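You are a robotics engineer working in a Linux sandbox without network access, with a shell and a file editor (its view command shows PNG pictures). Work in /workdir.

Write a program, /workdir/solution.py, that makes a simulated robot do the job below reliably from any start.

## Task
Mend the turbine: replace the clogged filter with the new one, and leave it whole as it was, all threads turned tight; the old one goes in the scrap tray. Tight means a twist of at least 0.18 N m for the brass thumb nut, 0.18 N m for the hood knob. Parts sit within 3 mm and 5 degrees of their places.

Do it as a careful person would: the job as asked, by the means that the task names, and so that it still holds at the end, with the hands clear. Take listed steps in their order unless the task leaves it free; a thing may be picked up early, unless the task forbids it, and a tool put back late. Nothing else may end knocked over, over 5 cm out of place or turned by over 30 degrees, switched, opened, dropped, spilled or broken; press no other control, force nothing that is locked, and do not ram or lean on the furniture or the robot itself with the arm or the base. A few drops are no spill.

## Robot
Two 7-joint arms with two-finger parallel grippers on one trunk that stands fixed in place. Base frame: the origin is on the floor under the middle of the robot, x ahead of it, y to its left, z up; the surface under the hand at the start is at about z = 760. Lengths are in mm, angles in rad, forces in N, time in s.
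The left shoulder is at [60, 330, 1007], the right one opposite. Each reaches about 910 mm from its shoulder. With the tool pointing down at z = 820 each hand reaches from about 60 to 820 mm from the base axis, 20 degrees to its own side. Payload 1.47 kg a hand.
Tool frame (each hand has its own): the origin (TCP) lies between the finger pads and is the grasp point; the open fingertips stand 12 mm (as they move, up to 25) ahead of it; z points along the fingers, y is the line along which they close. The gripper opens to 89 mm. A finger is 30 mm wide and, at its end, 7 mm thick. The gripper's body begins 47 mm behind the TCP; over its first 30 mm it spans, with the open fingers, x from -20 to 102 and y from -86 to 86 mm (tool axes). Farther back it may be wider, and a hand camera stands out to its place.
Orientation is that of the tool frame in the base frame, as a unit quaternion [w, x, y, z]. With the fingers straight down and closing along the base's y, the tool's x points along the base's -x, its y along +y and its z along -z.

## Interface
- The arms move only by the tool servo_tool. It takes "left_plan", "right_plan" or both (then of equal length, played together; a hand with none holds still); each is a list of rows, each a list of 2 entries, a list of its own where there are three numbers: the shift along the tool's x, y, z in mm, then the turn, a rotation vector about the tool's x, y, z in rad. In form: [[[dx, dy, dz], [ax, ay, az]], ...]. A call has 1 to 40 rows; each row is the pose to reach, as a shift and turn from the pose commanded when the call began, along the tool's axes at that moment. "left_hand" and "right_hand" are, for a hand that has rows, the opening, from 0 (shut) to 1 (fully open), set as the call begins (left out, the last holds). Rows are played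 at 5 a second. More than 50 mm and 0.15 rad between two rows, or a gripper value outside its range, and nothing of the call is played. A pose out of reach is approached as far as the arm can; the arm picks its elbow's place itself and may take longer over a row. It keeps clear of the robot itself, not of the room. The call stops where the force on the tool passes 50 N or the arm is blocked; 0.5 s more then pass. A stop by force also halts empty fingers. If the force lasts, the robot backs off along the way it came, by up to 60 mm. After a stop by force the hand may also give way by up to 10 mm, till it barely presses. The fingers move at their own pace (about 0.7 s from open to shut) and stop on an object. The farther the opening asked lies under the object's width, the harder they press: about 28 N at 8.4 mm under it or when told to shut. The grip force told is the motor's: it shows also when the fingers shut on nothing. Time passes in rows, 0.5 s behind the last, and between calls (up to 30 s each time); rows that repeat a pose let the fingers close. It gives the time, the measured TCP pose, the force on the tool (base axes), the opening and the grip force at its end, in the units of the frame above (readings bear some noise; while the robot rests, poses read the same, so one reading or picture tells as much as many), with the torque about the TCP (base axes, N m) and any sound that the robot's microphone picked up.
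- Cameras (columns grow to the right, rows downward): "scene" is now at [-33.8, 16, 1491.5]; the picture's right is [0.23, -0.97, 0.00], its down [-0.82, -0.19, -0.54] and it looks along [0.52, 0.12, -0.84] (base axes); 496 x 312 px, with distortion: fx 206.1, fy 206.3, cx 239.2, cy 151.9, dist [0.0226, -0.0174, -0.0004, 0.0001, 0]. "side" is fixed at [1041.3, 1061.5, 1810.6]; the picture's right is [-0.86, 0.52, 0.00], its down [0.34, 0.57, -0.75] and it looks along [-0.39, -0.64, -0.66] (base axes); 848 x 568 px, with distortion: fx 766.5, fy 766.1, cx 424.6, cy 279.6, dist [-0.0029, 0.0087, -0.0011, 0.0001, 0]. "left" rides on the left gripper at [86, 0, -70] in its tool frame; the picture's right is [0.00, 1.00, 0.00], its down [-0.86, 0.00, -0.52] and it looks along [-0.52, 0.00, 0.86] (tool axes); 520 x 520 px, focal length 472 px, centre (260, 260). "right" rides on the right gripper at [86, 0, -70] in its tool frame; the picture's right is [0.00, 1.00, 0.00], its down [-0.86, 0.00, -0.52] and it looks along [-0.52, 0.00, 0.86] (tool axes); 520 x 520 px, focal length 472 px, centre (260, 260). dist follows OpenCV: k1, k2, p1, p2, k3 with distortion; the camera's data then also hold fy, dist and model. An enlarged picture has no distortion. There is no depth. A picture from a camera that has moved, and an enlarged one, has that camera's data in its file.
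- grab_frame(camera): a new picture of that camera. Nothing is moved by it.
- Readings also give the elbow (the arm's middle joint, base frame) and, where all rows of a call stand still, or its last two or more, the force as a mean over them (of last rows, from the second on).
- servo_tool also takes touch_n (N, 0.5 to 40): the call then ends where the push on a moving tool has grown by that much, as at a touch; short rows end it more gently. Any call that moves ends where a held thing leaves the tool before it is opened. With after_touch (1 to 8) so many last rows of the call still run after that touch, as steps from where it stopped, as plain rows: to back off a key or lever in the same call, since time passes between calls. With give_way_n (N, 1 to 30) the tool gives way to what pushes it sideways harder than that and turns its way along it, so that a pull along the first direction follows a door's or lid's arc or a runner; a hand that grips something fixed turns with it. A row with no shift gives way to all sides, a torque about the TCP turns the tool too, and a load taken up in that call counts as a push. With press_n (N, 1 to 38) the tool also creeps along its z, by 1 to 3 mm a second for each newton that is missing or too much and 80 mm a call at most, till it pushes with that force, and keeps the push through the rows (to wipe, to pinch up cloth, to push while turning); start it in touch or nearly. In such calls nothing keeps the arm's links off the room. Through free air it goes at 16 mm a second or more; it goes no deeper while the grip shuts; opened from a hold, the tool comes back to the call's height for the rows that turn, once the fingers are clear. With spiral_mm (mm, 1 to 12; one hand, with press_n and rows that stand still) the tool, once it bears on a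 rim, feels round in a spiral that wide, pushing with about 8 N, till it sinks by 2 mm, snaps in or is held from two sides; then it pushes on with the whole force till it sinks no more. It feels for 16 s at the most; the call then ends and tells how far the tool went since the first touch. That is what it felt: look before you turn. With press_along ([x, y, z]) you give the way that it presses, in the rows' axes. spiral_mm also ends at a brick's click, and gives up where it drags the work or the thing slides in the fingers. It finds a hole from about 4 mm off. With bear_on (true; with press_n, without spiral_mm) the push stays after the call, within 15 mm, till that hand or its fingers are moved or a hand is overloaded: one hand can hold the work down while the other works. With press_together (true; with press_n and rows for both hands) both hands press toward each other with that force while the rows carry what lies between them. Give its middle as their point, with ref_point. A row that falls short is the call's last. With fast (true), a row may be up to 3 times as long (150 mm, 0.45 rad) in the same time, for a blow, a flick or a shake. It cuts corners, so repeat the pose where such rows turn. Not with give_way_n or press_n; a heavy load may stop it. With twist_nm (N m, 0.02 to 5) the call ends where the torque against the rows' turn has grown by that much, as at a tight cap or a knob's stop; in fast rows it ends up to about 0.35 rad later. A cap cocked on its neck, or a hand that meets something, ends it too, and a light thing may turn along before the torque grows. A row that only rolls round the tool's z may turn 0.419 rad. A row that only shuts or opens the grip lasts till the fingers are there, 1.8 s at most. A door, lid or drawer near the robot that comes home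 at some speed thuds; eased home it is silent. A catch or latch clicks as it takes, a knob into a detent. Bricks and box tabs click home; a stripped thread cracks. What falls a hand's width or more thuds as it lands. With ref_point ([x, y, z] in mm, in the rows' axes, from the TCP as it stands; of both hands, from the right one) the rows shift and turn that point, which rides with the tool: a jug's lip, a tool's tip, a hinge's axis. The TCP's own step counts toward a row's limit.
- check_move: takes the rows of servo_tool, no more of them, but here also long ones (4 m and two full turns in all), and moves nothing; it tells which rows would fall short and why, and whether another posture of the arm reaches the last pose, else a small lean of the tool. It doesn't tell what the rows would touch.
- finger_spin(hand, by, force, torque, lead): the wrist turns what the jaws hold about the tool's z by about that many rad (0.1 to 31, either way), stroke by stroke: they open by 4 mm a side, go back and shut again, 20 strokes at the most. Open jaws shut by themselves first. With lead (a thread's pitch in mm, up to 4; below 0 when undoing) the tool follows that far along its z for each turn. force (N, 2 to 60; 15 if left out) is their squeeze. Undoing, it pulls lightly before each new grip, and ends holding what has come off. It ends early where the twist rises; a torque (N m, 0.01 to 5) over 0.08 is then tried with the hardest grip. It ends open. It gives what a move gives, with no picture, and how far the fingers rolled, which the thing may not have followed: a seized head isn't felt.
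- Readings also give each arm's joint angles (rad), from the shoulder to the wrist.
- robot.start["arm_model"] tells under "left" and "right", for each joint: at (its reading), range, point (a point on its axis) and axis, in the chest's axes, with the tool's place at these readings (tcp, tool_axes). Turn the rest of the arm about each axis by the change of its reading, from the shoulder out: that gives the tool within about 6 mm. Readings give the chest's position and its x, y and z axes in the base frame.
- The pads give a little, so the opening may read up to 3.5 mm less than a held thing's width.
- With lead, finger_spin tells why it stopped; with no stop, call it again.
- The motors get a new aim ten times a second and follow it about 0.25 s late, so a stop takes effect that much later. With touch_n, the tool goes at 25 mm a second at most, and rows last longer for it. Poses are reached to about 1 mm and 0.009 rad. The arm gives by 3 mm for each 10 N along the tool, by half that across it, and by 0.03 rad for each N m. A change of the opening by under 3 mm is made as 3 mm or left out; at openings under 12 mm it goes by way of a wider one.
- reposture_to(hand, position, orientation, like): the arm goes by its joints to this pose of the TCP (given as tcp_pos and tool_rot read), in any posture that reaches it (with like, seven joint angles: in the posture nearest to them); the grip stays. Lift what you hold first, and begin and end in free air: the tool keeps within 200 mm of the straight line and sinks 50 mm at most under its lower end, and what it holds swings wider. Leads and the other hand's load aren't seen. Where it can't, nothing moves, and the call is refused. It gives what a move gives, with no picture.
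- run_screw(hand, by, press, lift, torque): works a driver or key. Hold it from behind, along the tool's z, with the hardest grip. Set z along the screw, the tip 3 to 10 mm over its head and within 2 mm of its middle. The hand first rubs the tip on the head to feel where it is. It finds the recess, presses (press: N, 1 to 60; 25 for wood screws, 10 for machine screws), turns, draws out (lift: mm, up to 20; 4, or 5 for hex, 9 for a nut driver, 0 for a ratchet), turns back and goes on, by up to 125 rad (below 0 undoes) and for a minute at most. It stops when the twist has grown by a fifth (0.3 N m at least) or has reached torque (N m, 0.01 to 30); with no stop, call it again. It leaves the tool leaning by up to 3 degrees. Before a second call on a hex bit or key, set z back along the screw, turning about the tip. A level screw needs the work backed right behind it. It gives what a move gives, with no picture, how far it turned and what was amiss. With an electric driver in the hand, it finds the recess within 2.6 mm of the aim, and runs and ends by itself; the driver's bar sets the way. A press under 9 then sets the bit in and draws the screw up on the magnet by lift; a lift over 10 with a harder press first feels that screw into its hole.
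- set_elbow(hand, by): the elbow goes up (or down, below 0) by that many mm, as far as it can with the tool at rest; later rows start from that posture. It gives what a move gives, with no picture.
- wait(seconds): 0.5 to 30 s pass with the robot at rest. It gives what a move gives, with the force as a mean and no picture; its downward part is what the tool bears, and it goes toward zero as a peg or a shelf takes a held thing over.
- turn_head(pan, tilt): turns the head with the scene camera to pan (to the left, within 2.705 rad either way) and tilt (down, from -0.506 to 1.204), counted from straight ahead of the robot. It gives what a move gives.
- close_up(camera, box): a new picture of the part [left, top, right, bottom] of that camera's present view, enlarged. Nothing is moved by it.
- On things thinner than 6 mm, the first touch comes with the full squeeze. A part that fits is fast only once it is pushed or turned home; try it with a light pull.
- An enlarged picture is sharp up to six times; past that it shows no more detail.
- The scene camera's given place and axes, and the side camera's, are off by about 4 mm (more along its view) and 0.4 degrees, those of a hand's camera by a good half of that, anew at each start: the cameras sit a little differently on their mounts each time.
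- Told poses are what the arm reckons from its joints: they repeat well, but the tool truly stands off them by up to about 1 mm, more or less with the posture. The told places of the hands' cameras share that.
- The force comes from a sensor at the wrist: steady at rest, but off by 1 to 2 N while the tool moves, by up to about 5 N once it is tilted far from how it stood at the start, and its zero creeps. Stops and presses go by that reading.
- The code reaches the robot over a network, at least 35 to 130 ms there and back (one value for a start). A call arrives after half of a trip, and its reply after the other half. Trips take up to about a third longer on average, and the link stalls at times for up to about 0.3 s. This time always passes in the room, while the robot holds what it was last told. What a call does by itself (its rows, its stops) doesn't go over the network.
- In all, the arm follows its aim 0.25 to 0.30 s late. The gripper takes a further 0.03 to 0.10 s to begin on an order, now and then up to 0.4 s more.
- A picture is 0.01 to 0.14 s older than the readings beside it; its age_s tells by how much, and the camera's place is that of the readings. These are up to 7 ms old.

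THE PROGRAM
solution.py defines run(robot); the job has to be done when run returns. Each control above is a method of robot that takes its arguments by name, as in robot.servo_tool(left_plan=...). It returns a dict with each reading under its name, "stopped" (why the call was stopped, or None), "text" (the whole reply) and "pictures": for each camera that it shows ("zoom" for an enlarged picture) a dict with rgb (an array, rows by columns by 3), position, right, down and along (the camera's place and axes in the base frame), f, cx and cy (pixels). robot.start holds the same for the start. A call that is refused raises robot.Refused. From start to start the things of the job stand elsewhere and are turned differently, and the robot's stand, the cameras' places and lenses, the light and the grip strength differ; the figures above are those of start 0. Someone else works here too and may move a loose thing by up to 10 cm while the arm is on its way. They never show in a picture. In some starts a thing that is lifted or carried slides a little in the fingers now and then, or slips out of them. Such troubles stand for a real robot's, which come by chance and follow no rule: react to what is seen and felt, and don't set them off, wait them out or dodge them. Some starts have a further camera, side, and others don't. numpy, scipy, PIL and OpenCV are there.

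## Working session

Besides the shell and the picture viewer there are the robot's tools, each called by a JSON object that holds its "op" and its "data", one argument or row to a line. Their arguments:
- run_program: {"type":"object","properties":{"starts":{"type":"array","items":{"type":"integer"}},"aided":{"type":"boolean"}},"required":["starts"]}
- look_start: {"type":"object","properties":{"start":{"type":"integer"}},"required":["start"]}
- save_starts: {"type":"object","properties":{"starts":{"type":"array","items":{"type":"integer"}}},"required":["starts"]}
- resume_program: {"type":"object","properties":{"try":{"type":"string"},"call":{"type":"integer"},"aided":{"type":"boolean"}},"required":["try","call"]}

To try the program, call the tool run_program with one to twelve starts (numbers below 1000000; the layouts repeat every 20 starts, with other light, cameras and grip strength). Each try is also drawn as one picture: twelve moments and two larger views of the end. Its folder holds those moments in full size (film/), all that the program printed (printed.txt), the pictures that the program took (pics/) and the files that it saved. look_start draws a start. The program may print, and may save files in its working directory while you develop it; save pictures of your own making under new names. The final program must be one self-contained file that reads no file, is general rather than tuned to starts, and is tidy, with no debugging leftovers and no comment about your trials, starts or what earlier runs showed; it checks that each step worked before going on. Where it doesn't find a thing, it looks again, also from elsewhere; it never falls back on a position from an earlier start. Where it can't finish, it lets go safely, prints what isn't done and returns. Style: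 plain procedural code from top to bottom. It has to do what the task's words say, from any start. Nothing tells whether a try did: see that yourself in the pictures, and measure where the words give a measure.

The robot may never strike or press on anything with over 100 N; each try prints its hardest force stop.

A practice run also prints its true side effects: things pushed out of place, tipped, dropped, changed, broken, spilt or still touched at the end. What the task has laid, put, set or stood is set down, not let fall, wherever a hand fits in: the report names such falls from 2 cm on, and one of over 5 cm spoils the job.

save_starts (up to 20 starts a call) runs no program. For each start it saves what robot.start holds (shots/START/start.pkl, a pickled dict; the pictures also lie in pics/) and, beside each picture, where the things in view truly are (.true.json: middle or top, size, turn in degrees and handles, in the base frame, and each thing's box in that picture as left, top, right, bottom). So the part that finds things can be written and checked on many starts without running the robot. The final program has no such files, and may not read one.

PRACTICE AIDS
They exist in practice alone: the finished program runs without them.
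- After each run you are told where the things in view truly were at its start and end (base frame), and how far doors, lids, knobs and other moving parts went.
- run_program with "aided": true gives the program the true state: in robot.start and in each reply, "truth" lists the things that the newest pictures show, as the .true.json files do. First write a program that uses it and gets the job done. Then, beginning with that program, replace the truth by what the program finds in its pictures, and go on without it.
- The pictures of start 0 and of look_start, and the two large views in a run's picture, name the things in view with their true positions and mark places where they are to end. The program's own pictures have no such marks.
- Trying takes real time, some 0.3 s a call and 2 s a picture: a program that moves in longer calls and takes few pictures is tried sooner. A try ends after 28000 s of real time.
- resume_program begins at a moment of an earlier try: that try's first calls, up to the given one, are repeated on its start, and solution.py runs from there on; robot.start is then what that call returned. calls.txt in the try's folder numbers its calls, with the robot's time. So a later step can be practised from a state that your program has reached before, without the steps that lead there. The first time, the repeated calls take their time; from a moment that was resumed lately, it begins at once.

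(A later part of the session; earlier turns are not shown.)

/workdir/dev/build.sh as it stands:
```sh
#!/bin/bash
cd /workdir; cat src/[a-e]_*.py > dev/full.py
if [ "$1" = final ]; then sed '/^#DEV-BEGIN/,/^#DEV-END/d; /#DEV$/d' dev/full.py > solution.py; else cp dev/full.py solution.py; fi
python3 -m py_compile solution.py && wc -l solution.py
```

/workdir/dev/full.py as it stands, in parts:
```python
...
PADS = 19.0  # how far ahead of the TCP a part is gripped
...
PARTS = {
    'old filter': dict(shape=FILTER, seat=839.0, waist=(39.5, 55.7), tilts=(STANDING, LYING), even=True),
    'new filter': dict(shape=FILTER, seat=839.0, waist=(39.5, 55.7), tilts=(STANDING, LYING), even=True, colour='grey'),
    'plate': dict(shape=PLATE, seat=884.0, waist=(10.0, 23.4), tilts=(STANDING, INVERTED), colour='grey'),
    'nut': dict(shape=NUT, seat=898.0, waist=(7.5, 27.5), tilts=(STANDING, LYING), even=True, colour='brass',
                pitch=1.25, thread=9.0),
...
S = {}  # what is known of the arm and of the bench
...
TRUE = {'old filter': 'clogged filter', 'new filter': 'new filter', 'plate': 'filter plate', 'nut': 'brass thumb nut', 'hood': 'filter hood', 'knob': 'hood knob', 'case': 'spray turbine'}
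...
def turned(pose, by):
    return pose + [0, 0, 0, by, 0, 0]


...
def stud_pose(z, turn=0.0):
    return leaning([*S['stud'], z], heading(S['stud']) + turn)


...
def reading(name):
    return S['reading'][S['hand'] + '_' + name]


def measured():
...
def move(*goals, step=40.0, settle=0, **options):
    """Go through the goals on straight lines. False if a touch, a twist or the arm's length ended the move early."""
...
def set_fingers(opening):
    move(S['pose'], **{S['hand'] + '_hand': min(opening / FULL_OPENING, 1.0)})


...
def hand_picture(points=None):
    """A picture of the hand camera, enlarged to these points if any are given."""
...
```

```bash
cd /workdir; python3 dev/summ.py '055_*' | cut -c1-200 | grep -v 'held \(knob\|nut\|plate\)' ; grep -H NOTICED runs/055_*/log.txt | cut -c1-160; for s in 183 185 191; do echo $s; grep ' finge ' runs/055_start$s/log.txt | tail -8 | cut -c1-260; done; grep -B14 -A12 'did not close' runs/055_start184/log.txt | grep -v tilt| cut -c1-200
```

```text
055_start181 case 0.60 case#13; tip 0.50 tip#252; calib 0.68 knob#19; top 0.54 hood#281; watch 0.59 plate#141; held 0.59 hood#74; far 0.53 plate#197; other 0.00 hood#168; near 0.60 hood#261; tray 0.49
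       #100 525s servo  [417.6, -37.8, 838.9] j 0.2 0.2 0.5 2.2 -0.2 0.7 -1.1 F [0.2, -0.1, 0.3] Tz -0.01 w 0.0 stopped in row 17 (right hand): the held thing left the tool; the commanded pose is now 
    #100 525s SETBACK the nut slipped from the fingers
    moved nut 105 [417.6 -38.  766.4   0.    0. ] [431.7 -22.4 766.4   0.    0. ]
055_start183 case 0.53 case#13; tip 0.48 tip#190; calib 0.60 knob#19; top 0.50 hood#307; watch 0.47 plate#143; far 0.65 hood#285; other 0.00 knob#221; near 0.58 hood#287; held 0.49 hood#76; tray 0.46 
       #53 258s servo  [464.4, -267.9, 805.1] j -0.1 0.1 0.3 2.5 -0.0 0.6 -0.9 F [0.0, -0.1, 0.4] Tz 0.0 w 0.0 stopped in row 22 (right hand): the held thing left the tool; the commanded pose is now t
    #53 258s SETBACK the knob slipped from the fingers
       #102 520s servo  [599.5, -401.6, 808.2] j -0.2 0.5 0.0 1.9 -0.0 0.8 0.6 F [-0.4, 0.3, 0.4] Tz 0.01 w 0.0 stopped in row 39 (right hand): the held thing left the tool; the commanded pose is now 
    #102 520s SETBACK the nut slipped from the fingers
       #207 711s servo  [618.7, -468.0, 934.3] j -0.1 0.4 -0.1 1.6 0.1 1.1 0.5 F [-0.4, 0.5, 2.3] Tz 0.01 w 0.0 stopped in row 6 (right hand): the held thing left the tool; the commanded pose is now t
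    #207 711s SETBACK the plate slipped from the fingers
    moved knob 58 [ 464.4 -267.9  768.5    0.     0. ] [ 462.6 -249.4  768.5    0.     0. ]
    moved nut 107 [ 599.5 -401.6  766.4    0.     0. ] [ 592.2 -378.   766.4    0.     0. ]
    moved plate 221 [ 618.8 -468.1  767.     0.     0. ] [ 613.1 -472.6  767.     0.     0. ]
055_start184 case 0.58 case#36; tip 0.49 tip#137; calib 0.63 knob#33; top 0.54 hood#65; watch 0.54 plate#144; held 0.54 hood#74; tray 0.52 tray#151; scrapped 0.71 old filter#158; far 0.53 plate#200; o
    #206 749s SETBACK the fingers did not close on the plate
    moved plate 220 [451.9 -13.4 767.    0.    0. ] [470.9  27.  767.    0.    0. ]
055_start185 case 0.61 case#63; tip 0.50 tip#119; calib 0.69 knob#19; top 0.58 hood#291; watch 0.46 plate#171; far 0.39 plate#204; other 0.00 knob#204; near 0.63 hood#271; held 0.61 plate#215; tray 0.
       #53 255s servo  [362.3, -273.7, 804.0] j -0.2 -0.2 0.4 2.8 0.2 0.5 -0.6 F [-0.5, -0.4, -0.5] Tz -0.01 w 0.0 stopped in row 26 (right hand): the held thing left the tool; the commanded pose is n
    #53 255s SETBACK the knob slipped from the fingers
       #107 580s servo  [385.1, -264.0, 817.5] j -0.1 -0.2 0.3 2.7 0.1 0.6 -0.2 F [-0.6, -0.5, 0.1] Tz -0.02 w 0.0 stopped in row 21 (right hand): the held thing left the tool; the commanded pose is n
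    #107 580s SETBACK the nut slipped from the fingers
    moved knob 58 [ 362.3 -273.8  768.5    0.     0. ] [ 356.9 -254.3  768.5    0.     0. ]
    moved nut 112 [ 385.2 -264.   766.4    0.     0. ] [ 379.1 -209.1  766.4    0.     0. ]
055_start188 case 0.59 case#61; tip 0.54 tip#190; calib 0.66 knob#19; top 0.55 hood#292; watch 0.53 plate#143; held 0.54 hood#74; tray 0.49 tray#150; scrapped 0.74 old filter#157; far 0.58 plate#199; 
    #211 755s touch plate True dz 17.73 [-0.13  0.14]
       #212 758s servo {'press_n': 8.0, 'spiral_mm': 3.0} [523.9, 20.1, 913.3] j 0.4 0.4 0.3 1.6 -0.1 1.1 0.1 F [-0.9, -0.5, 0.8] Tz 0.04 w 23.9 stopped in row 1 (right hand): it sank and bears again,
    #280 1063s touch hood True dz 23.85 [ 0.61 -0.33]
       #281 1072s servo {'press_n': 8.0, 'spiral_mm': 3.0} [522.6, 18.5, 945.0] j 0.5 0.4 0.2 1.6 -0.1 1.1 0.1 F [-0.6, 0.4, 0.0] Tz 0.04 w 40.0 stopped in row 1 (right hand): it sank and bears again,
055_start191 case 0.61 case#13; tip 0.56 tip#158; calib 0.67 knob#19; top 0.55 hood#279; watch 0.53 plate#139; held 0.59 hood#74; tray 0.48 tray#146; scrapped 0.76 old filter#153; far 0.44 plate#195; 
    #243 940s tight nut dz 2.5
055_start192 case 0.44 case#13; tip 0.48 tip#215; calib 0.69 knob#19; top 0.55 hood#65; watch 0.50 plate#140; held 0.59 plate#206; tray 0.50 tray#147; scrapped 0.76 old filter#154; far 0.54 plate#196;
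055_start193 case 0.58 case#36; tip 0.45 tip#114; calib 0.63 knob#19; top 0.50 hood#287; watch 0.59 plate#143; held 0.49 hood#74; tray 0.50 tray#150; scrapped 0.71 old filter#157; far 0.57 plate#200; 
    held new filter 181 [-5.2 -0.3  0.7] -0.15 0.51
    #212 749s touch plate True dz 17.28 [-0.52  0.22]
       #213 757s servo {'press_n': 8.0, 'spiral_mm': 3.0} [474.3, 68.8, 913.2] j 0.2 0.5 0.6 1.7 -0.3 1.1 0.2 F [-0.2, 0.9, 0.2] Tz 0.0 w 22.8 stopped in row 1 (right hand): it sank and bears again, o
055_start196 case 0.58 case#13; tip 0.53 tip#83; calib 0.68 knob#19; top 0.56 hood#307; watch 0.17 plate#164; held 0.56 hood#74; tray 0.48 tray#148; scrapped 0.75 old filter#155; far 0.47 plate#197; o
    held new filter 178 [-0.1 -1.3  5.3] 0.03 0.65
       #205 704s servo  [500.9, -414.9, 810.7] j -0.2 0.2 -0.0 2.3 -0.0 0.6 -0.1 F [0.2, 0.0, -0.1] Tz -0.01 w 0.0 stopped in row 12 (right hand): the held thing left the tool; the commanded pose is n
    #205 704s SETBACK the plate slipped from the fingers
    #231 754s touch plate True dz 17.57 [ 0.21 -0.37]
       #232 764s servo {'press_n': 8.0, 'spiral_mm': 3.0} [623.4, -31.6, 913.3] j 0.3 0.6 0.3 1.4 -0.2 1.2 0.1 F [-0.3, 0.4, 0.4] Tz -0.01 w 22.8 stopped in row 1 (right hand): it sank and bears again
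    moved plate 219 [ 501. -415.  767.    0.    0.] [ 502.3 -456.9  767.     0.     0. ]
055_start197 case 0.45 case#13; tip 0.51 tip#215; calib 0.67 knob#19; top 0.55 plate#217; watch 0.53 hood#219; held 0.58 hood#74; tray 0.50 tray#146; scrapped 0.74 old filter#153; far 0.49 plate#196; 
    held new filter 177 [-5.   1.2  0.6] -0.15 0.62
055_start198 case 0.55 case#13; tip 0.48 tip#159; calib 0.69 knob#19; top 0.56 hood#65; watch 0.50 plate#140; held 0.56 hood#74; tray 0.56 tray#147; scrapped 0.73 old filter#154; far 0.64 plate#196; o
    #208 739s touch plate True dz 17.95 [-0.51  0.28]
       #209 746s servo {'press_n': 8.0, 'spiral_mm': 3.0} [573.9, 122.3, 913.1] j 0.2 0.3 0.2 1.8 -0.1 1.0 0.1 F [1.1, -0.8, 0.3] Tz 0.01 w 22.8 stopped in row 1 (left hand): it sank and bears again, 
055_start199 case 0.56 case#36; tip 0.47 tip#83; calib 0.65 knob#19; top 0.54 hood#65; watch 0.58 plate#162; held 0.56 hood#74; tray 0.49 tray#146; scrapped 0.74 old filter#153; far 0.58 plate#195; ot
183
   #98 505s finge {'by': -31, 'force': 15, 'torque': 0.08, 'lead': -1.25} [575.3, -79.9, 937.9] j -0.1 0.5 0.7 1.6 -0.3 1.2 -3.0 F [-0.4, 0.1, -0.5] Tz 0.0 w 26.5 it has come off its thread and is still held {'fingers rolled': -3.142, 'strokes': 2}
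   #266 905s finge {'by': 31, 'force': 15, 'torque': 0.3, 'lead': 1.25} [575.5, -80.3, 928.5] j 1.1 0.5 -0.8 1.6 0.4 1.2 3.1 F [0.0, 0.3, 0.4] Tz 0.0 w 41.6  {'fingers rolled': 20.595, 'strokes': 7}
   #268 986s finge {'by': 31, 'force': 15, 'torque': 0.3, 'lead': 1.25} [574.9, -80.1, 924.6] j 0.5 0.4 -0.1 1.7 0.0 1.1 0.9 F [0.2, 0.4, 0.2] Tz 0.01 w 40.5  {'fingers rolled': 18.902, 'strokes': 8}
   #270 1002s finge {'by': 31, 'force': 15, 'torque': 0.3, 'lead': 1.25} [575.2, -80.0, 924.4] j 0.2 0.4 0.3 1.7 -0.1 1.1 -1.4 F [-0.1, 0.2, 0.2] Tz 0.01 w 41.2 the twist at the wrist rose to the torque asked for {'fingers rolled': 0.017, 'strokes': 2}
   #271 1013s finge {'by': 1.0, 'force': 15, 'torque': 0.35, 'lead': 1.25} [575.1, -79.8, 924.3] j 0.2 0.4 0.3 1.7 -0.1 1.1 -1.3 F [0.1, 0.3, 0.3] Tz 0.0 w 41.2 the twist at the wrist rose to the torque asked for {'fingers rolled': 0.017, 'strokes': 2}
   #329 1186s finge {'by': 31, 'force': 15, 'torque': 0.3, 'lead': 1.0} [575.4, -80.3, 963.2] j 0.6 0.4 -0.2 1.6 0.1 1.2 2.7 F [-0.3, 0.7, 0.2] Tz 0.01 w 44.4  {'fingers rolled': 20.071, 'strokes': 7}
   #331 1242s finge {'by': 31, 'force': 15, 'torque': 0.3, 'lead': 1.0} [575.2, -80.3, 961.5] j 0.4 0.4 0.0 1.6 -0.0 1.2 1.3 F [0.0, 0.7, 0.2] Tz 0.02 w 43.5 the twist at the wrist rose to the torque asked for {'fingers rolled': 12.915, 'strokes': 6}
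   #332 1254s finge {'by': 1.0, 'force': 15, 'torque': 0.35, 'lead': 1.0} [575.3, -80.3, 961.3] j 0.4 0.4 0.0 1.6 -0.0 1.2 1.4 F [-0.1, 0.8, 0.2] Tz 0.01 w 44.8 the twist at the wrist rose to the torque asked for {'fingers rolled': 0.017, 'strokes': 2}
185
   #99 559s finge {'by': -31, 'force': 15, 'torque': 0.08, 'lead': -1.25} [474.8, -30.3, 935.2] j 0.2 0.2 0.5 1.9 -0.1 1.0 -0.9 F [-0.5, -0.5, 0.3] Tz -0.01 w 41.1 the twist at the wrist rose to the torque asked for {'fingers rolled': -0.192, 'strokes': 2}
   #250 914s finge {'by': 31, 'force': 15, 'torque': 0.3, 'lead': 1.25} [475.7, -29.8, 929.0] j 0.6 0.2 0.1 1.9 0.0 1.0 2.6 F [-0.7, -0.3, 0.4] Tz 0.0 w 41.5  {'fingers rolled': 19.897, 'strokes': 7}
   #252 1002s finge {'by': 31, 'force': 15, 'torque': 0.3, 'lead': 1.25} [475.2, -30.3, 924.5] j 0.5 0.2 0.2 1.9 -0.0 1.0 1.5 F [-0.8, -0.2, 0.7] Tz -0.02 w 40.5  {'fingers rolled': 19.548, 'strokes': 9}
   #254 1018s finge {'by': 31, 'force': 15, 'torque': 0.3, 'lead': 1.25} [475.1, -30.4, 924.8] j 0.2 0.2 0.4 1.9 -0.1 1.0 -1.4 F [-0.9, -0.2, 0.3] Tz 0.0 w 41.1 the twist at the wrist rose to the torque asked for {'fingers rolled': 0.017, 'strokes': 2}
   #255 1029s finge {'by': 1.0, 'force': 15, 'torque': 0.35, 'lead': 1.25} [475.0, -30.5, 924.8] j 0.2 0.2 0.4 1.9 -0.1 1.0 -1.4 F [-1.0, -0.4, 0.5] Tz 0.0 w 41.1 the twist at the wrist rose to the torque asked for {'fingers rolled': 0.017, 'strokes': 2}
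   #313 1203s finge {'by': 31, 'force': 15, 'torque': 0.3, 'lead': 1.0} [475.1, -30.5, 962.0] j 0.5 0.1 0.1 1.9 -0.0 1.1 2.6 F [-1.1, -0.6, 0.8] Tz 0.0 w 43.9  {'fingers rolled': 19.897, 'strokes': 7}
   #315 1267s finge {'by': 31, 'force': 15, 'torque': 0.3, 'lead': 1.0} [474.7, -30.4, 960.0] j 0.4 0.2 0.3 1.9 -0.1 1.1 0.2 F [-1.4, -0.3, 0.8] Tz 0.01 w 44.5 the twist at the wrist rose to the torque asked for {'fingers rolled': 12.741, 'strokes': 7}
   #316 1278s finge {'by': 1.0, 'force': 15, 'torque': 0.35, 'lead': 1.0} [474.4, -30.5, 960.0] j 0.4 0.2 0.3 1.9 -0.0 1.1 0.4 F [-1.4, -0.6, 0.7] Tz 0.0 w 44.9 the twist at the wrist rose to the torque asked for {'fingers rolled': 0.122, 'strokes': 2}
191
   #95 480s finge {'by': -31, 'force': 15, 'torque': 0.08, 'lead': -1.25} [575.3, -31.1, 932.6] j -0.0 0.5 0.7 1.5 -0.4 1.2 -2.8 F [0.0, 0.0, 0.2] Tz -0.01 w 40.7  {'fingers rolled': -15.533, 'strokes': 6}
   #96 511s finge {'by': -31, 'force': 15, 'torque': 0.08, 'lead': -1.25} [574.7, -31.5, 938.7] j -0.0 0.5 0.7 1.5 -0.4 1.2 -2.9 F [0.0, 0.0, -0.6] Tz -0.01 w 26.2 it has come off its thread and is still held {'fingers rolled': -6.458, 'strokes': 3}
   #240 855s finge {'by': 31, 'force': 15, 'torque': 0.3, 'lead': 1.25} [575.4, -30.9, 928.4] j 0.7 0.5 -0.2 1.6 0.1 1.1 2.7 F [0.1, -0.2, 0.1] Tz 0.0 w 41.4  {'fingers rolled': 20.071, 'strokes': 7}
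   #242 933s finge {'by': 31, 'force': 15, 'torque': 0.3, 'lead': 1.25} [576.2, -31.2, 927.1] j 0.4 0.5 0.1 1.5 -0.1 1.1 0.6 F [0.2, 0.1, 0.3] Tz 0.01 w 42.2 the twist at the wrist rose to the torque asked for {'fingers rolled': 18.745, 'strokes': 8}
   #243 940s finge {'by': 1.0, 'force': 15, 'torque': 0.35, 'lead': 1.25} [575.8, -32.1, 927.0] j 0.5 0.5 -0.0 1.5 0.0 1.1 1.6 F [0.3, 0.0, 0.2] Tz 0.01 w 42.6  {'fingers rolled': 0.995, 'strokes': 1}
   #301 1121s finge {'by': 31, 'force': 15, 'torque': 0.3, 'lead': 1.0} [575.3, -31.4, 963.9] j 0.7 0.4 -0.3 1.5 0.1 1.2 2.9 F [0.4, -0.2, 0.0] Tz 0.0 w 44.5  {'fingers rolled': 20.246, 'strokes': 7}
   #303 1178s finge {'by': 31, 'force': 15, 'torque': 0.3, 'lead': 1.0} [575.8, -31.2, 960.7] j 0.5 0.4 0.0 1.5 -0.0 1.2 1.3 F [0.3, 0.0, 0.0] Tz 0.0 w 44.8 the twist at the wrist rose to the torque asked for {'fingers rolled': 12.898, 'strokes': 6}
   #304 1192s finge {'by': 1.0, 'force': 15, 'torque': 0.35, 'lead': 1.0} [575.4, -31.1, 960.5] j 0.6 0.4 -0.1 1.5 0.0 1.2 1.8 F [0.2, -0.1, 0.0] Tz 0.0 w 44.8 the twist at the wrist rose to the torque asked for {'fingers rolled': 0.489, 'strokes': 2}
#200 730s other hood pic 200 [436.81 -94.12 809.5    0.     0.  ] support 0.11 
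#200 730s other nut pic 200 [452.48 192.47 766.4    0.     0.  ] support 0.65 
#200 730s other old filter pic 200 [553.77 -92.46 786.5    0.     0.  ] support 0.22 
   #201 739s servo {'touch_n': 10.0} [450.9, -12.4, 852.1] j 0.4 0.3 0.3 2.0 -0.1 0.8 0.1 F [-0.6, 0.2, -0.9] Tz 0.01 w 88.7  
#202 739s near plate pic 202 [451.87 -13.43 767.     0.     0.  ] support 0.7 
#202 739s grip pose plate [451.87 -13.43 789.    -2.92   0.    -0.  ] (array([ 0.,  0., 22.]), np.float64(0.0)) room 13.58
   #203 741s servo  [451.0, -12.4, 852.4] j 0.4 0.3 0.3 2.0 -0.1 0.8 0.1 F [-0.5, 0.2, -0.8] Tz 0.01 w 37.6  
   #204 745s servo {'touch_n': 10.0} [451.7, -12.7, 812.4] j 0.1 0.5 0.6 2.0 -0.4 0.8 -1.9 F [-0.5, 0.1, -0.9] Tz 0.01 w 37.6  
   #205 748s servo {'touch_n': 4.0} [451.8, -13.2, 789.2] j 0.2 0.5 0.6 2.0 -0.4 0.7 -1.9 F [-0.6, 0.0, -0.7] Tz 0.0 w 37.6  
   #206 749s servo  [451.7, -13.2, 789.1] j 0.2 0.5 0.6 2.0 -0.4 0.7 -1.9 F [-0.5, 0.1, -0.8] Tz 0.0 w 0.0  
#206 749s SETBACK the fingers did not close on the plate
   #207 750s servo  [451.7, -13.2, 789.1] j 0.2 0.5 0.6 2.0 -0.4 0.7 -1.9 F [-0.6, -0.1, -0.8] Tz 0.0 w 36.7  
   #208 752s servo {'touch_n': 8.0} [451.8, -13.4, 814.0] j 0.1 0.5 0.6 2.0 -0.4 0.8 -1.9 F [-0.6, 0.1, -1.0] Tz 0.0 w 36.7  
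   #209 753s servo  [451.7, -13.6, 814.2] j 0.1 0.5 0.6 2.0 -0.4 0.8 -1.9 F [-0.7, 0.2, -1.1] Tz 0.0 w 88.7  
   #210 758s servo  [576.5, 71.5, 1045.3] j 0.2 0.4 0.3 1.4 -0.1 1.4 0.1 F [-0.7, 0.1, -0.9] Tz 0.0 w 88.7  
#211 758s case case pic 211 [577.49  71.53   0.  ] support 0.71 
   #212 760s servo  [577.1, 72.0, 994.9] j 0.2 0.4 0.3 1.5 -0.1 1.3 0.1 F [-0.8, 0.0, -1.0] Tz 0.01 w 88.7  
#213 760s tip tip pic 213 [576.25  71.31 942.  ] support 0.57 
#214 760s watch knob pic 214 [468.73 -72.03 768.5    0.     0.  ] support 0.75 
#215 760s watch hood pic 215 [ 479.67 -202.44  809.5     0.      0.  ] support 0.64 
```

```bash
cd /workdir && cat dev/resume.py; cat /tmp/q.py 2>/dev/null | head -60
```

```text
"""resume.py run call [extra.py]: solution.py that restores the state of that call and goes on"""
import sys,pickle,base64,zlib,glob
run=glob.glob('/workdir/runs/'+sys.argv[1])[0]; call=int(sys.argv[2])
snap,m=pickle.load(open(run+'/snap.pkl','rb')); s=dict({'blocked':[]},**snap[call],map=m)
body=open(sys.argv[3]).read() if len(sys.argv)>3 else 'def probe():\n    work(STEPS[S["step"]:])\n'
open('/workdir/solution.py','w').write(open('/workdir/dev/full.py').read()+'\n\n'+body+'''

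def run(robot):
    import base64, zlib
    S.update(pickle.loads(zlib.decompress(base64.b64decode(%r))))
    S.update(robot=Spy(robot), reading=robot.start)
    if S['hand'] + '_width' not in robot.start: S['reading'] = S['robot'].wait(seconds=0.5)
    S['head view'] = S['robot'].grab_frame(camera='scene')['pictures']['scene']
    try: probe()
    finally: dump()
'''%base64.b64encode(zlib.compress(pickle.dumps(s))).decode())
print({k:s[k] for k in('step','held','stack')})
def probe():
    name = S['stack'][-1]
    def angle():
        hand_picture()
        return [t['yaw'] for t in S['truth'] if t['name'] == TRUE[name] and 'centre' in t]
    base = stud_pose(PARTS[name]['seat'] + PARTS[name]['waist'][0] + PADS)
    move(base, settle=2)
    print('begin', angle())
    for way, limit in [(-1, .18), (-1, .24), (1, .1), (1, .14), (1, .18), (1, .22), (1, .26), (1, .3), (1, .36), (1, .45)]:
        set_fingers(0.0)
        b0 = measured()[3]
        move(*[turned(base, way * k * 0.05) for k in range(1, 9)], twist_nm=limit)
        stop, tz, b1 = S['reading']['stopped'], reading('wrist_torque')[2], measured()[3]
        set_fingers(42)
        move(base)
        print('tighten' if way < 0 else 'undo', limit, 'stopped' if stop else 'ran through', 'wrist %.2f' % (b1 - b0), 'Tz', tz, angle())
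```

```bash
cd /workdir && grep -h ' finge ' runs/05[345]_*/log.txt | grep "'by': 1.0" | sed 's/.*lead.: \([0-9.]*\)}.*w [0-9.]* \(.*\)/\1 \2/' | sed 's/the twist at the wrist rose to the torque asked for/STOP/' | sort | uniq -c | sort -k2,2 -k6,6n | awk '{print}' | cut -c1-80 | tail -70; cat > /tmp/q.py <<'E'
def probe():
    name = S['stack'][-1]
    def angle():
        hand_picture()
        return [t['yaw'] for t in S['truth'] if t['name'] == TRUE[name] and 'centre' in t]
    base = stud_pose(PARTS[name]['seat'] + PARTS[name]['waist'][0] + PADS)
    move(base, settle=2)
    print('begin', angle())
    for way, limit in [(-1, .1), (-1, .14), (-1, .18), (-1, .22), (1, .1), (1, .14), (1, .18), (1, .22), (1, .26), (1, .3), (1, .36), (1, .45)]:
        set_fingers(0.0)
        b0 = measured()[3]
        move(*[turned(base, way * k * 0.05) for k in range(1, 9)], twist_nm=limit)
        stop, tz, b1 = S['reading']['stopped'], reading('wrist_torque')[2], measured()[3]
        set_fingers(42)
        move(base)
        print('tighten' if way < 0 else 'undo', limit, 'stopped' if stop else 'ran through', 'wrist %.2f' % (b1 - b0), 'Tz', tz, angle())
E
python3 dev/resume.py 055_start191 243 /tmp/q.py
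```

```text
      1 1.0  {'fingers rolled': 0.995, 'strokes': 1}
      1 1.0  {'fingers rolled': 0.995, 'strokes': 2}
      2 1.0  {'fingers rolled': 0.977, 'strokes': 2}
      4 1.0 STOP {'fingers rolled': 0.0, 'strokes': 2}
     16 1.0 STOP {'fingers rolled': 0.017, 'strokes': 2}
      2 1.0 STOP {'fingers rolled': 0.122, 'strokes': 2}
      1 1.0 STOP {'fingers rolled': 0.349, 'strokes': 2}
      3 1.0 STOP {'fingers rolled': 0.489, 'strokes': 2}
      4 1.0 STOP {'fingers rolled': 0.506, 'strokes': 2}
      1 1.0 STOP {'fingers rolled': 0.524, 'strokes': 2}
      1 1.0 STOP {'fingers rolled': 0.663, 'strokes': 2}
      1 1.25  {'fingers rolled': 0.977, 'strokes': 2}
      1 1.25  {'fingers rolled': 0.995, 'strokes': 2}
      2 1.25  {'fingers rolled': 0.995, 'strokes': 1}
      4 1.25 STOP {'fingers rolled': 0.0, 'strokes': 2}
     25 1.25 STOP {'fingers rolled': 0.017, 'strokes': 2}
      2 1.25 STOP {'fingers rolled': 0.349, 'strokes': 2}
      1 1.25 STOP {'fingers rolled': 0.663, 'strokes': 2}
{'step': 8, 'held': None, 'stack': ['new filter', 'plate', 'nut']}
```

{"op": "resume_program", "data": {
  "try": "055_start191",
  "call": 243,
  "aided": true
}}

```text
start 191: the program ran to its end; ended at 1008 s after 63 calls; force stops 0; side effects: none; picture: runs/056_start191/film.png
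truly, at the start (base frame, mm): new filter middle [462.0, -10.0, 782.0], turned 111.0 degrees; filter hood middle [575.0, -30.0, 884.0], turned -90.0 degrees; hood knob middle [575.0, -30.0, 942.0], turned -90.0 degrees; scrap tray top [590.0, -220.0, 764.0], turned -90.0 degrees; spray turbine middle [575.0, -23.0, 851.0], turned -90.0 degrees; spray turbine leaflet middle [575.0, 311.0, 893.0], turned -96.0 degrees
truly, at the end (base frame, mm): new filter middle [575.0, -30.0, 861.0], turned -35.0 degrees; filter plate middle [575.0, -30.0, 891.0], turned -89.0 degrees; filter hood middle [618.0, -381.0, 809.0], turned -171.0 degrees; brass thumb nut middle [575.0, -30.0, 904.0], turned -177.0 degrees; hood knob middle [499.0, -358.0, 768.0], turned 140.0 degrees; clogged filter middle [589.0, -219.0, 786.0], turned -63.0 degrees; scrap tray top [590.0, -220.0, 764.0], turned -90.0 degrees; spray turbine middle [575.0, -23.0, 851.0], turned -90.0 degrees; rack pole middle [748.0, -8.0, 874.0], turned 161.0 degrees; scrap tray middle [590.0, -220.0, 772.0], turned -90.0 degrees; rack pole middle [734.0, 168.0, 874.0], turned -152.0 degrees; spray turbine leaflet middle [575.0, 311.0, 893.0], turned -96.0 degrees; front left rack shelf middle [981.0, 98.0, 778.0], turned 4.0 degrees
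begin [153.0]
tighten 0.1 stopped wrist -0.02 Tz -0.21 [153.0]
tighten 0.14 stopped wrist -0.39 Tz -0.11 [153.0]
tighten 0.18 stopped wrist -0.39 Tz 0.1 [152.0]
tighten 0.22 stopped wrist -0.02 Tz -0.19 [152.0]
undo 0.1 stopped wrist 0.03 Tz 0.3 [152.0]
undo 0.14 stopped wrist 0.02 Tz 0.32 [152.0]
undo 0.18 stopped wrist 0.26 Tz 0.37 [153.0]
undo 0.22 stopped wrist 0.28 Tz 0.22 [154.0]
undo 0.26 stopped wrist 0.30 Tz 0.26 [155.0]
undo 0.3 stopped wrist 0.33 Tz 0.19 [156.0]
undo 0.36 ran through wrist 0.39 Tz -0.26 [160.0]
undo 0.45 ran through wrist 0.40 Tz -0.05 [-177.0]
```

```bash
cd /workdir && grep ' finge ' runs/05[345]_*/log.txt | grep "'by': 1.0" | grep "'lead': 1.0}" | grep -v 'torque asked' | cut -c1-60,200-; python3 dev/resume.py 055_start183 332 /tmp/q.py
```

```text
runs/053_start5018/log.txt:   #278 1162s finge {'by': 1.0, ' rolled': 0.995, 'strokes': 2}
runs/053_start5045/log.txt:   #325 1282s finge {'by': 1.0, 'olled': 0.977, 'strokes': 2}
runs/053_start5046/log.txt:   #297 1321s finge {'by': 1.0, ' rolled': 0.995, 'strokes': 1}
runs/055_start198/log.txt:   #309 1218s finge {'by': 1.0, 'f rolled': 0.977, 'strokes': 2}
{'step': 10, 'held': None, 'stack': ['new filter', 'plate', 'nut', 'hood', 'knob']}
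```

{"op": "resume_program", "data": {
  "try": "055_start183",
  "call": 332,
  "aided": true
}}

```text
start 183: the program ran to its end; ended at 1312 s after 63 calls; force stops 0; side effects: none; picture: runs/057_start183/film.png
truly, at the start (base frame, mm): new filter middle [448.0, -63.0, 782.0], turned 114.0 degrees; filter hood middle [575.0, -80.0, 884.0], turned -90.0 degrees; hood knob middle [575.0, -80.0, 942.0], turned -90.0 degrees; scrap tray top [590.0, -270.0, 764.0], turned -90.0 degrees; spray turbine middle [575.0, -73.0, 851.0], turned -90.0 degrees; spray turbine leaflet middle [557.0, 321.0, 893.0], turned -82.0 degrees; rack pole middle [734.0, 118.0, 874.0], turned -152.0 degrees
truly, at the end (base frame, mm): new filter middle [575.0, -80.0, 861.0], turned 127.0 degrees; filter hood middle [576.0, -80.0, 884.0], turned -90.0 degrees; hood knob middle [575.0, -80.0, 943.0], turned 57.0 degrees; clogged filter middle [589.0, -268.0, 786.0], turned -64.0 degrees; scrap tray top [590.0, -270.0, 764.0], turned -90.0 degrees; spray turbine middle [575.0, -73.0, 851.0], turned -90.0 degrees; rack pole middle [748.0, -57.0, 874.0], turned 161.0 degrees; rack pole middle [734.0, 118.0, 874.0], turned -152.0 degrees; scrap tray middle [590.0, -270.0, 772.0], turned -90.0 degrees; spray turbine leaflet middle [557.0, 321.0, 893.0], turned -82.0 degrees
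begin [-4.0]
tighten 0.1 stopped wrist 0.00 Tz -0.02 [-5.0]
tighten 0.14 stopped wrist 0.00 Tz 0.05 [-6.0]
tighten 0.18 stopped wrist -0.00 Tz -0.08 [-7.0]
tighten 0.22 stopped wrist -0.03 Tz -0.11 [-8.0]
undo 0.1 stopped wrist 0.02 Tz 0.42 [-8.0]
undo 0.14 stopped wrist 0.02 Tz 0.44 [-9.0]
undo 0.18 stopped wrist 0.02 Tz 0.48 [-9.0]
undo 0.22 stopped wrist 0.02 Tz 0.31 [-9.0]
undo 0.26 stopped wrist 0.02 Tz 0.32 [-9.0]
undo 0.3 ran through wrist 0.40 Tz -0.18 [11.0]
undo 0.36 ran through wrist 0.40 Tz -0.03 [34.0]
undo 0.45 ran through wrist 0.40 Tz 0.04 [57.0]
```

```bash
cd /workdir && python3 dev/resume.py 053_start5046 297 /tmp/q.py
```

```text
{'step': 10, 'held': None, 'stack': ['new filter', 'plate', 'nut', 'hood', 'knob']}
```

{"op": "resume_program", "data": {
  "try": "053_start5046",
  "call": 297,
  "aided": true
}}

```text
start 5046: the program ran to its end; ended at 1376 s after 63 calls; force stops 0; side effects: none; picture: runs/058_start5046/film.png
truly, at the start (base frame, mm): new filter middle [352.0, -114.0, 782.0], turned 174.0 degrees; filter hood middle [475.0, -30.0, 884.0], turned -90.0 degrees; hood knob middle [475.0, -30.0, 942.0], turned -90.0 degrees; scrap tray top [490.0, -220.0, 764.0], turned -90.0 degrees; spray turbine middle [475.0, -23.0, 851.0], turned -90.0 degrees; rack pole middle [648.0, -8.0, 874.0], turned 161.0 degrees; rack pole middle [634.0, 168.0, 874.0], turned -152.0 degrees
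truly, at the end (base frame, mm): new filter middle [476.0, -30.0, 861.0], turned -177.0 degrees; filter hood middle [475.0, -30.0, 884.0], turned -90.0 degrees; hood knob middle [475.0, -30.0, 942.0], turned -51.0 degrees; clogged filter middle [489.0, -220.0, 786.0], turned -66.0 degrees; scrap tray top [490.0, -220.0, 764.0], turned -90.0 degrees; spray turbine middle [475.0, -23.0, 851.0], turned -90.0 degrees; rack pole middle [648.0, -8.0, 874.0], turned 161.0 degrees; rack pole middle [634.0, 168.0, 874.0], turned -152.0 degrees; scrap tray middle [490.0, -220.0, 772.0], turned -90.0 degrees; spray turbine leaflet middle [429.0, 367.0, 893.0], turned -85.0 degrees
begin [-70.0]
tighten 0.1 stopped wrist -0.00 Tz 0.08 [-70.0]
tighten 0.14 stopped wrist -0.01 Tz -0.28 [-70.0]
tighten 0.18 stopped wrist -0.00 Tz -0.32 [-70.0]
tighten 0.22 stopped wrist -0.01 Tz -0.2 [-71.0]
undo 0.1 stopped wrist 0.01 Tz 0.26 [-71.0]
undo 0.14 stopped wrist 0.01 Tz 0.36 [-71.0]
undo 0.18 stopped wrist 0.06 Tz 0.35 [-69.0]
undo 0.22 stopped wrist 0.07 Tz 0.37 [-69.0]
undo 0.26 stopped wrist 0.07 Tz 0.38 [-68.0]
undo 0.3 stopped wrist 0.09 Tz 0.39 [-67.0]
undo 0.36 stopped wrist 0.10 Tz 0.19 [-67.0]
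undo 0.45 ran through wrist 0.39 Tz -0.24 [-51.0]
```

```bash
cd /workdir && rm -rf old/src_058 && cp -r src old/src_058 && dev/build.sh final && awk 'length>120{print FILENAME": "FNR": "length}' solution.py; grep -n -E 'DEV|note\(|record\(|pickle|truth|open\(|Spy|start[0-9]' solution.py; python3 -m pyflakes solution.py 2>&1 | head; python3 - <<'E'
import ast,re
src=open('/workdir/solution.py').read(); t=ast.parse(src)
names=[n.name for n in t.body if isinstance(n,(ast.FunctionDef,ast.ClassDef))]
for n in t.body:
    if isinstance(n,ast.Assign):
        names+=[x.id for x in ast.walk(n.targets[0]) if isinstance(x,ast.Name)]
    if isinstance(n,(ast.Import,ast.ImportFrom)): names+=[a.asname or a.name for a in n.names]
print('unused:',[n for n in names if len(re.findall(r'\b'+n+r'\b',src))<2])
for f in t.body:
    if isinstance(f,ast.FunctionDef):
        st={x.id for x in ast.walk(f) if isinstance(x,ast.Name) and isinstance(x.ctx,ast.Store)}|{a.arg for a in f.args.args}
        ld={x.id for x in ast.walk(f) if isinstance(x,ast.Name) and isinstance(x.ctx,ast.Load)}
        if st-ld-{'_'}: print(f.name,st-ld)
E
sed -n '/^def notice_moves/,/^def scan_bench/p;/^def screw_tight/,/^# ---/p' solution.py; tail -25 solution.py; cp solution.py old/final_058.py
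```

```text
1333 solution.py
python3.13: No module named pyflakes
unused: []
def notice_moves(skip, pic=None):
    """Renew the other parts' places, from this picture or from the head, as one may have been put in the way."""
    for name, place in S['loose'].items():
        if name != skip:
            view = pic or head_picture(around(place, 150, TABLE, TABLE + 100))
            found, support = fit_resting(view, name, place, 105, only_standing=True)
            if support > 0.45 and np.linalg.norm(found[:2] - place[:2]) > 12:
                S['loose'][name] = found


def look_down(name, spot, view):
    """Look for the part round this spot with the hand camera, in the part of its picture beyond the fingers."""
    set_fingers(FULL_OPENING)
    travel(viewpoints(name, spot, 240, 55)[view])
    pic = hand_picture()
    place, support = fit_resting(dict(pic, rgb=pic['rgb'][:370]), name, spot, 135)
    notice_moves(name, pic)
    return place, support


def scan_bench(name, spots):
def screw_tight(name):
    """Start the held part on its thread, and turn it until the twist is reached."""
    part, bearing = PARTS[name], S['pose'][3]
    spot = np.r_[S['stud'], part['seat']]
    offset = S['pose'] - pose_for(spot, bearing)
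    move(*[pose_for(spot, bearing - turn) + offset for turn in np.linspace(0.12, 4.8, 40)], press_n=4.0, twist_nm=0.25)
    if comes_up():
        if part.get('even') and offset[2] < part['thread'] / 2:  # it slid past the thread, so it is upside down
            S['grip'] = (S['grip'][0], np.pi)
        raise Setback('the %s did not catch its thread' % name)
    S['held'] = None
    set_fingers(S['width'] + 12)
    hold, to_go = part['seat'] + part['waist'][0] + PADS, part['thread'] - part['pitch']
    for _ in range(5):
        move(stud_pose(hold + max(to_go, 0), np.pi / 2))
        ended = spin(31, part['pitch'], TWIST)
        if ended:
            break
        to_go -= abs(S['reading']['fingers rolled']) * part['pitch'] / (2 * np.pi)
    if 'torque asked' not in ended:
        raise Setback('the %s does not get tight' % name)
    spin(1.0, part['pitch'], TWIST + 0.05)  # snug it up, as a stop in mid-stroke can come a little early


# ---------------------------------------------------------------- the job
            return True
        free_hand(name)
    return False


STEPS = [(find, 'turbine'), (remove, 'knob'), (remove, 'hood'), (remove, 'nut'), (remove, 'plate'),
         (scrap, 'old filter'), (install, 'new filter'), (install, 'plate'), (install, 'nut'), (install, 'hood'),
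         (install, 'knob'), (check, 'old filter')]


def work(steps):
    for number, (step, name) in enumerate(steps):
        if not attempt(step, name):
            print('Not done:', ', '.join('%s the %s' % (left.__name__, what) for left, what in steps[number:]))
            break
    else:
        print('Done.')
    attempt(park, S['hand'])


def run(robot):
    S.update(robot=robot, reading=robot.start, worker='right', held=None, width=0.0, sighted=False, mount=np.zeros(6),
             blocked=[], loose={}, stack=['old filter', 'plate', 'nut', 'hood', 'knob'])
    S['head shift'] = np.zeros(2)
    work(STEPS)
```

{"op": "run_program", "data": {
  "starts": [200,201,202,203,204,205,206,207,208,209,210,211]
}}

```text
start 200: the program ran to its end; ended at 1279 s after 337 calls; force stops 0; side effects: none; picture: runs/059_start200/film.png
truly, at the start (base frame, mm): new filter middle [409.0, 217.0, 782.0], turned 162.0 degrees; filter hood middle [425.0, 70.0, 884.0], turned -90.0 degrees; hood knob middle [425.0, 70.0, 942.0], turned -90.0 degrees; scrap tray top [440.0, -120.0, 764.0], turned -90.0 degrees; spray turbine middle [425.0, 77.0, 851.0], turned -90.0 degrees; rack pole middle [584.0, 268.0, 874.0], turned -152.0 degrees; scrap tray middle [440.0, -120.0, 772.0], turned -90.0 degrees; rack pole middle [598.0, 93.0, 874.0], turned 161.0 degrees; spray turbine leaflet middle [419.0, 480.0, 893.0], turned -90.0 degrees
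truly, at the end (base frame, mm): new filter middle [425.0, 70.0, 861.0], turned -70.0 degrees; filter hood middle [425.0, 70.0, 884.0], turned -90.0 degrees; hood knob middle [425.0, 70.0, 942.0], turned -54.0 degrees; clogged filter middle [439.0, -120.0, 786.0], turned -86.0 degrees; scrap tray top [440.0, -120.0, 764.0], turned -90.0 degrees; spray turbine leaflet middle [419.0, 480.0, 893.0], turned -90.0 degrees
Setback: the fingers did not close on the nut
Done.

start 201: the program ran to its end; ended at 1337 s after 334 calls; force stops 0; side effects: none; picture: runs/059_start201/film.png
truly, at the start (base frame, mm): new filter middle [409.0, 151.0, 782.0], turned -35.0 degrees; filter hood middle [525.0, 70.0, 884.0], turned -90.0 degrees; hood knob middle [525.0, 70.0, 942.0], turned -90.0 degrees; scrap tray top [540.0, -120.0, 764.0], turned -90.0 degrees; spray turbine leaflet middle [478.0, 423.0, 893.0], turned -93.0 degrees; rack pole middle [684.0, 268.0, 874.0], turned -152.0 degrees; spray turbine middle [525.0, 77.0, 851.0], turned -90.0 degrees
truly, at the end (base frame, mm): new filter middle [524.0, 70.0, 861.0], turned 163.0 degrees; filter hood middle [524.0, 70.0, 884.0], turned -90.0 degrees; hood knob middle [524.0, 70.0, 942.0], turned -60.0 degrees; clogged filter middle [542.0, -119.0, 786.0], turned -72.0 degrees; scrap tray top [540.0, -120.0, 764.0], turned -90.0 degrees; spray turbine leaflet middle [478.0, 423.0, 893.0], turned -93.0 degrees
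Done.

start 202: the program ran to its end; ended at 1376 s after 338 calls; force stops 0; side effects: none; picture: runs/059_start202/film.png
truly, at the start (base frame, mm): new filter middle [412.0, 164.0, 782.0], turned 92.0 degrees; filter hood middle [525.0, 70.0, 884.0], turned -90.0 degrees; hood knob middle [525.0, 70.0, 942.0], turned -90.0 degrees; scrap tray top [540.0, -120.0, 764.0], turned -90.0 degrees; spray turbine middle [525.0, 77.0, 851.0], turned -90.0 degrees; spray turbine leaflet middle [485.0, 427.0, 893.0], turned -88.0 degrees; rack pole middle [684.0, 268.0, 874.0], turned -152.0 degrees
truly, at the end (base frame, mm): new filter middle [525.0, 70.0, 861.0], turned -71.0 degrees; filter hood middle [525.0, 70.0, 884.0], turned -90.0 degrees; hood knob middle [525.0, 70.0, 942.0], turned -65.0 degrees; clogged filter middle [541.0, -120.0, 786.0], turned -73.0 degrees; scrap tray top [540.0, -120.0, 764.0], turned -90.0 degrees; spray turbine leaflet middle [485.0, 427.0, 893.0], turned -88.0 degrees
Setback: the fingers did not close on the nut
Done.

start 203: the program ran to its end; ended at 1238 s after 320 calls; force stops 0; side effects: none; picture: runs/059_start203/film.png
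truly, at the start (base frame, mm): new filter middle [448.0, -63.0, 782.0], turned 114.0 degrees; filter hood middle [575.0, -80.0, 884.0], turned -90.0 degrees; hood knob middle [575.0, -80.0, 942.0], turned -90.0 degrees; scrap tray top [590.0, -270.0, 764.0], turned -90.0 degrees; spray turbine middle [575.0, -73.0, 851.0], turned -90.0 degrees
truly, at the end (base frame, mm): new filter middle [575.0, -80.0, 861.0], turned 128.0 degrees; filter hood middle [575.0, -80.0, 884.0], turned -83.0 degrees; hood knob middle [575.0, -80.0, 942.0], turned -79.0 degrees; clogged filter middle [591.0, -270.0, 786.0], turned -64.0 degrees; scrap tray top [590.0, -270.0, 764.0], turned -90.0 degrees
Done.

start 204: the program ran to its end; ended at 1259 s after 325 calls; force stops 0; side effects: none; picture: runs/059_start204/film.png
truly, at the start (base frame, mm): new filter middle [452.0, 84.0, 782.0], turned -172.0 degrees; filter hood middle [575.0, 70.0, 884.0], turned -90.0 degrees; hood knob middle [575.0, 70.0, 942.0], turned -90.0 degrees; scrap tray top [590.0, -120.0, 764.0], turned -90.0 degrees; spray turbine middle [575.0, 77.0, 851.0], turned -90.0 degrees; spray turbine leaflet middle [554.0, 458.0, 893.0], turned -96.0 degrees
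truly, at the end (base frame, mm): new filter middle [575.0, 69.0, 861.0], turned 163.0 degrees; filter hood middle [575.0, 70.0, 884.0], turned -90.0 degrees; hood knob middle [575.0, 70.0, 942.0], turned -58.0 degrees; clogged filter middle [592.0, -120.0, 786.0], turned -115.0 degrees; scrap tray top [590.0, -120.0, 764.0], turned -90.0 degrees
Done.

start 205: the program ran to its end; ended at 1260 s after 324 calls; force stops 0; side effects: none; picture: runs/059_start205/film.png
truly, at the start (base frame, mm): new filter middle [355.0, 54.0, 782.0], turned 122.0 degrees; filter hood middle [475.0, -30.0, 884.0], turned -90.0 degrees; hood knob middle [475.0, -30.0, 942.0], turned -90.0 degrees; scrap tray top [490.0, -220.0, 764.0], turned -90.0 degrees; rack pole middle [634.0, 168.0, 874.0], turned -152.0 degrees; spray turbine middle [475.0, -23.0, 851.0], turned -90.0 degrees
truly, at the end (base frame, mm): new filter middle [475.0, -30.0, 861.0], turned 152.0 degrees; filter hood middle [475.0, -30.0, 884.0], turned -89.0 degrees; hood knob middle [475.0, -30.0, 942.0], turned -86.0 degrees; clogged filter middle [490.0, -219.0, 786.0], turned -65.0 degrees; scrap tray top [490.0, -220.0, 764.0], turned -90.0 degrees; spray turbine leaflet middle [463.0, 348.0, 893.0], turned -82.0 degrees
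Done.

start 206: the program ran to its end; ended at 1207 s after 321 calls; force stops 0; side effects: none; picture: runs/059_start206/film.png
truly, at the start (base frame, mm): new filter middle [352.0, -114.0, 782.0], turned 174.0 degrees; filter hood middle [475.0, -30.0, 884.0], turned -90.0 degrees; hood knob middle [475.0, -30.0, 942.0], turned -90.0 degrees; scrap tray top [490.0, -220.0, 764.0], turned -90.0 degrees; rack pole middle [634.0, 168.0, 874.0], turned -152.0 degrees; spray turbine middle [475.0, -23.0, 851.0], turned -90.0 degrees; rack pole middle [648.0, -8.0, 874.0], turned 161.0 degrees; spray turbine leaflet middle [429.0, 367.0, 893.0], turned -85.0 degrees
truly, at the end (base frame, mm): new filter middle [476.0, -30.0, 861.0], turned 173.0 degrees; filter hood middle [475.0, -30.0, 884.0], turned -90.0 degrees; hood knob middle [475.0, -30.0, 942.0], turned -65.0 degrees; clogged filter middle [489.0, -220.0, 786.0], turned -77.0 degrees; scrap tray top [490.0, -220.0, 764.0], turned -90.0 degrees; spray turbine leaflet middle [429.0, 367.0, 893.0], turned -85.0 degrees
Setback: the nut slipped from the fingers
Done.

start 207: the program ran to its end; ended at 1215 s after 316 calls; force stops 0; side effects: none; picture: runs/059_start207/film.png
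truly, at the start (base frame, mm): new filter middle [371.0, -70.0, 782.0], turned 116.0 degrees; filter hood middle [525.0, -80.0, 884.0], turned -90.0 degrees; hood knob middle [525.0, -80.0, 942.0], turned -90.0 degrees; scrap tray top [540.0, -270.0, 764.0], turned -90.0 degrees; spray turbine leaflet middle [485.0, 332.0, 893.0], turned -88.0 degrees
truly, at the end (base frame, mm): new filter middle [525.0, -80.0, 861.0], turned 105.0 degrees; filter hood middle [525.0, -80.0, 884.0], turned -89.0 degrees; hood knob middle [525.0, -80.0, 942.0], turned -74.0 degrees; clogged filter middle [541.0, -269.0, 786.0], turned -66.0 degrees; scrap tray top [540.0, -270.0, 764.0], turned -90.0 degrees
Done.

start 208: the program ran to its end; ended at 1289 s after 325 calls; force stops 0; side effects: none; picture: runs/059_start208/film.png
truly, at the start (base frame, mm): new filter middle [399.0, 109.0, 782.0], turned -42.0 degrees; filter hood middle [525.0, 20.0, 884.0], turned -90.0 degrees; hood knob middle [525.0, 20.0, 942.0], turned -90.0 degrees; scrap tray top [540.0, -170.0, 764.0], turned -90.0 degrees
truly, at the end (base frame, mm): new filter middle [527.0, 19.0, 861.0], turned -12.0 degrees; filter hood middle [527.0, 20.0, 884.0], turned -90.0 degrees; hood knob middle [527.0, 19.0, 942.0], turned -69.0 degrees; clogged filter middle [539.0, -171.0, 786.0], turned -74.0 degrees; scrap tray top [540.0, -170.0, 764.0], turned -90.0 degrees
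Done.

start 209: the program ran to its end; ended at 1270 s after 334 calls; force stops 0; side effects: none; picture: runs/059_start209/film.png
truly, at the start (base frame, mm): new filter middle [414.0, 117.0, 782.0], turned -166.0 degrees; filter hood middle [525.0, 20.0, 884.0], turned -90.0 degrees; hood knob middle [525.0, 20.0, 942.0], turned -90.0 degrees; scrap tray top [540.0, -170.0, 764.0], turned -90.0 degrees; spray turbine middle [525.0, 27.0, 851.0], turned -90.0 degrees; spray turbine leaflet middle [524.0, 399.0, 893.0], turned -92.0 degrees; scrap tray middle [540.0, -170.0, 772.0], turned -90.0 degrees; rack pole middle [684.0, 218.0, 874.0], turned -152.0 degrees; rack pole middle [698.0, 42.0, 874.0], turned 161.0 degrees
truly, at the end (base frame, mm): new filter middle [525.0, 20.0, 861.0], turned -134.0 degrees; filter hood middle [525.0, 20.0, 884.0], turned -140.0 degrees; hood knob middle [525.0, 20.0, 942.0], turned -65.0 degrees; clogged filter middle [539.0, -169.0, 786.0], turned -74.0 degrees; scrap tray top [540.0, -170.0, 764.0], turned -90.0 degrees
Setback: the fingers did not close on the hood
Done.

start 210: the program ran to its end; ended at 10379 s after 1655 calls; force stops 0; side effects: none; picture: runs/059_start210/film.png
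truly, at the start (base frame, mm): new filter middle [365.0, 70.0, 782.0], turned -93.0 degrees; filter hood middle [475.0, 120.0, 884.0], turned -90.0 degrees; hood knob middle [475.0, 120.0, 942.0], turned -90.0 degrees; scrap tray top [490.0, -70.0, 764.0], turned -90.0 degrees; spray turbine middle [475.0, 127.0, 851.0], turned -90.0 degrees; rack pole middle [634.0, 318.0, 874.0], turned -152.0 degrees; rack pole middle [648.0, 142.0, 874.0], turned 161.0 degrees
truly, at the end (base frame, mm): new filter middle [365.0, 70.0, 782.0], turned -93.0 degrees; filter hood middle [481.0, 135.0, 900.0], turned -119.0 degrees; hood knob middle [448.0, -217.0, 768.0], turned 163.0 degrees; scrap tray top [490.0, -70.0, 764.0], turned -90.0 degrees; spray turbine leaflet middle [444.0, 508.0, 893.0], turned -88.0 degrees
Setback: the knob slipped from the fingers
Setback: the hood slipped from the fingers
Setback: neither hand can find and reach the hood
Setback: neither hand can find and reach the hood
Setback: neither hand can find and reach the hood
Setback: neither hand can find and reach the hood
Setback: neither hand can find and reach the hood
Not done: remove the hood, remove the nut, remove the plate, scrap the old filter, install the new filter, install the plate, install the nut, install the hood, install the knob, check the old filter

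start 211: the program ran to its end; ended at 1233 s after 320 calls; force stops 0; side effects: none; picture: runs/059_start211/film.png
truly, at the start (base frame, mm): new filter middle [462.0, -10.0, 782.0], turned 111.0 degrees; filter hood middle [575.0, -30.0, 884.0], turned -90.0 degrees; hood knob middle [575.0, -30.0, 942.0], turned -90.0 degrees; scrap tray top [590.0, -220.0, 764.0], turned -90.0 degrees; spray turbine middle [575.0, -23.0, 851.0], turned -90.0 degrees
truly, at the end (base frame, mm): new filter middle [575.0, -30.0, 861.0], turned -35.0 degrees; filter hood middle [575.0, -30.0, 884.0], turned -90.0 degrees; hood knob middle [575.0, -30.0, 942.0], turned -83.0 degrees; clogged filter middle [590.0, -220.0, 786.0], turned -63.0 degrees; scrap tray top [590.0, -220.0, 764.0], turned -90.0 degrees
Done.
```

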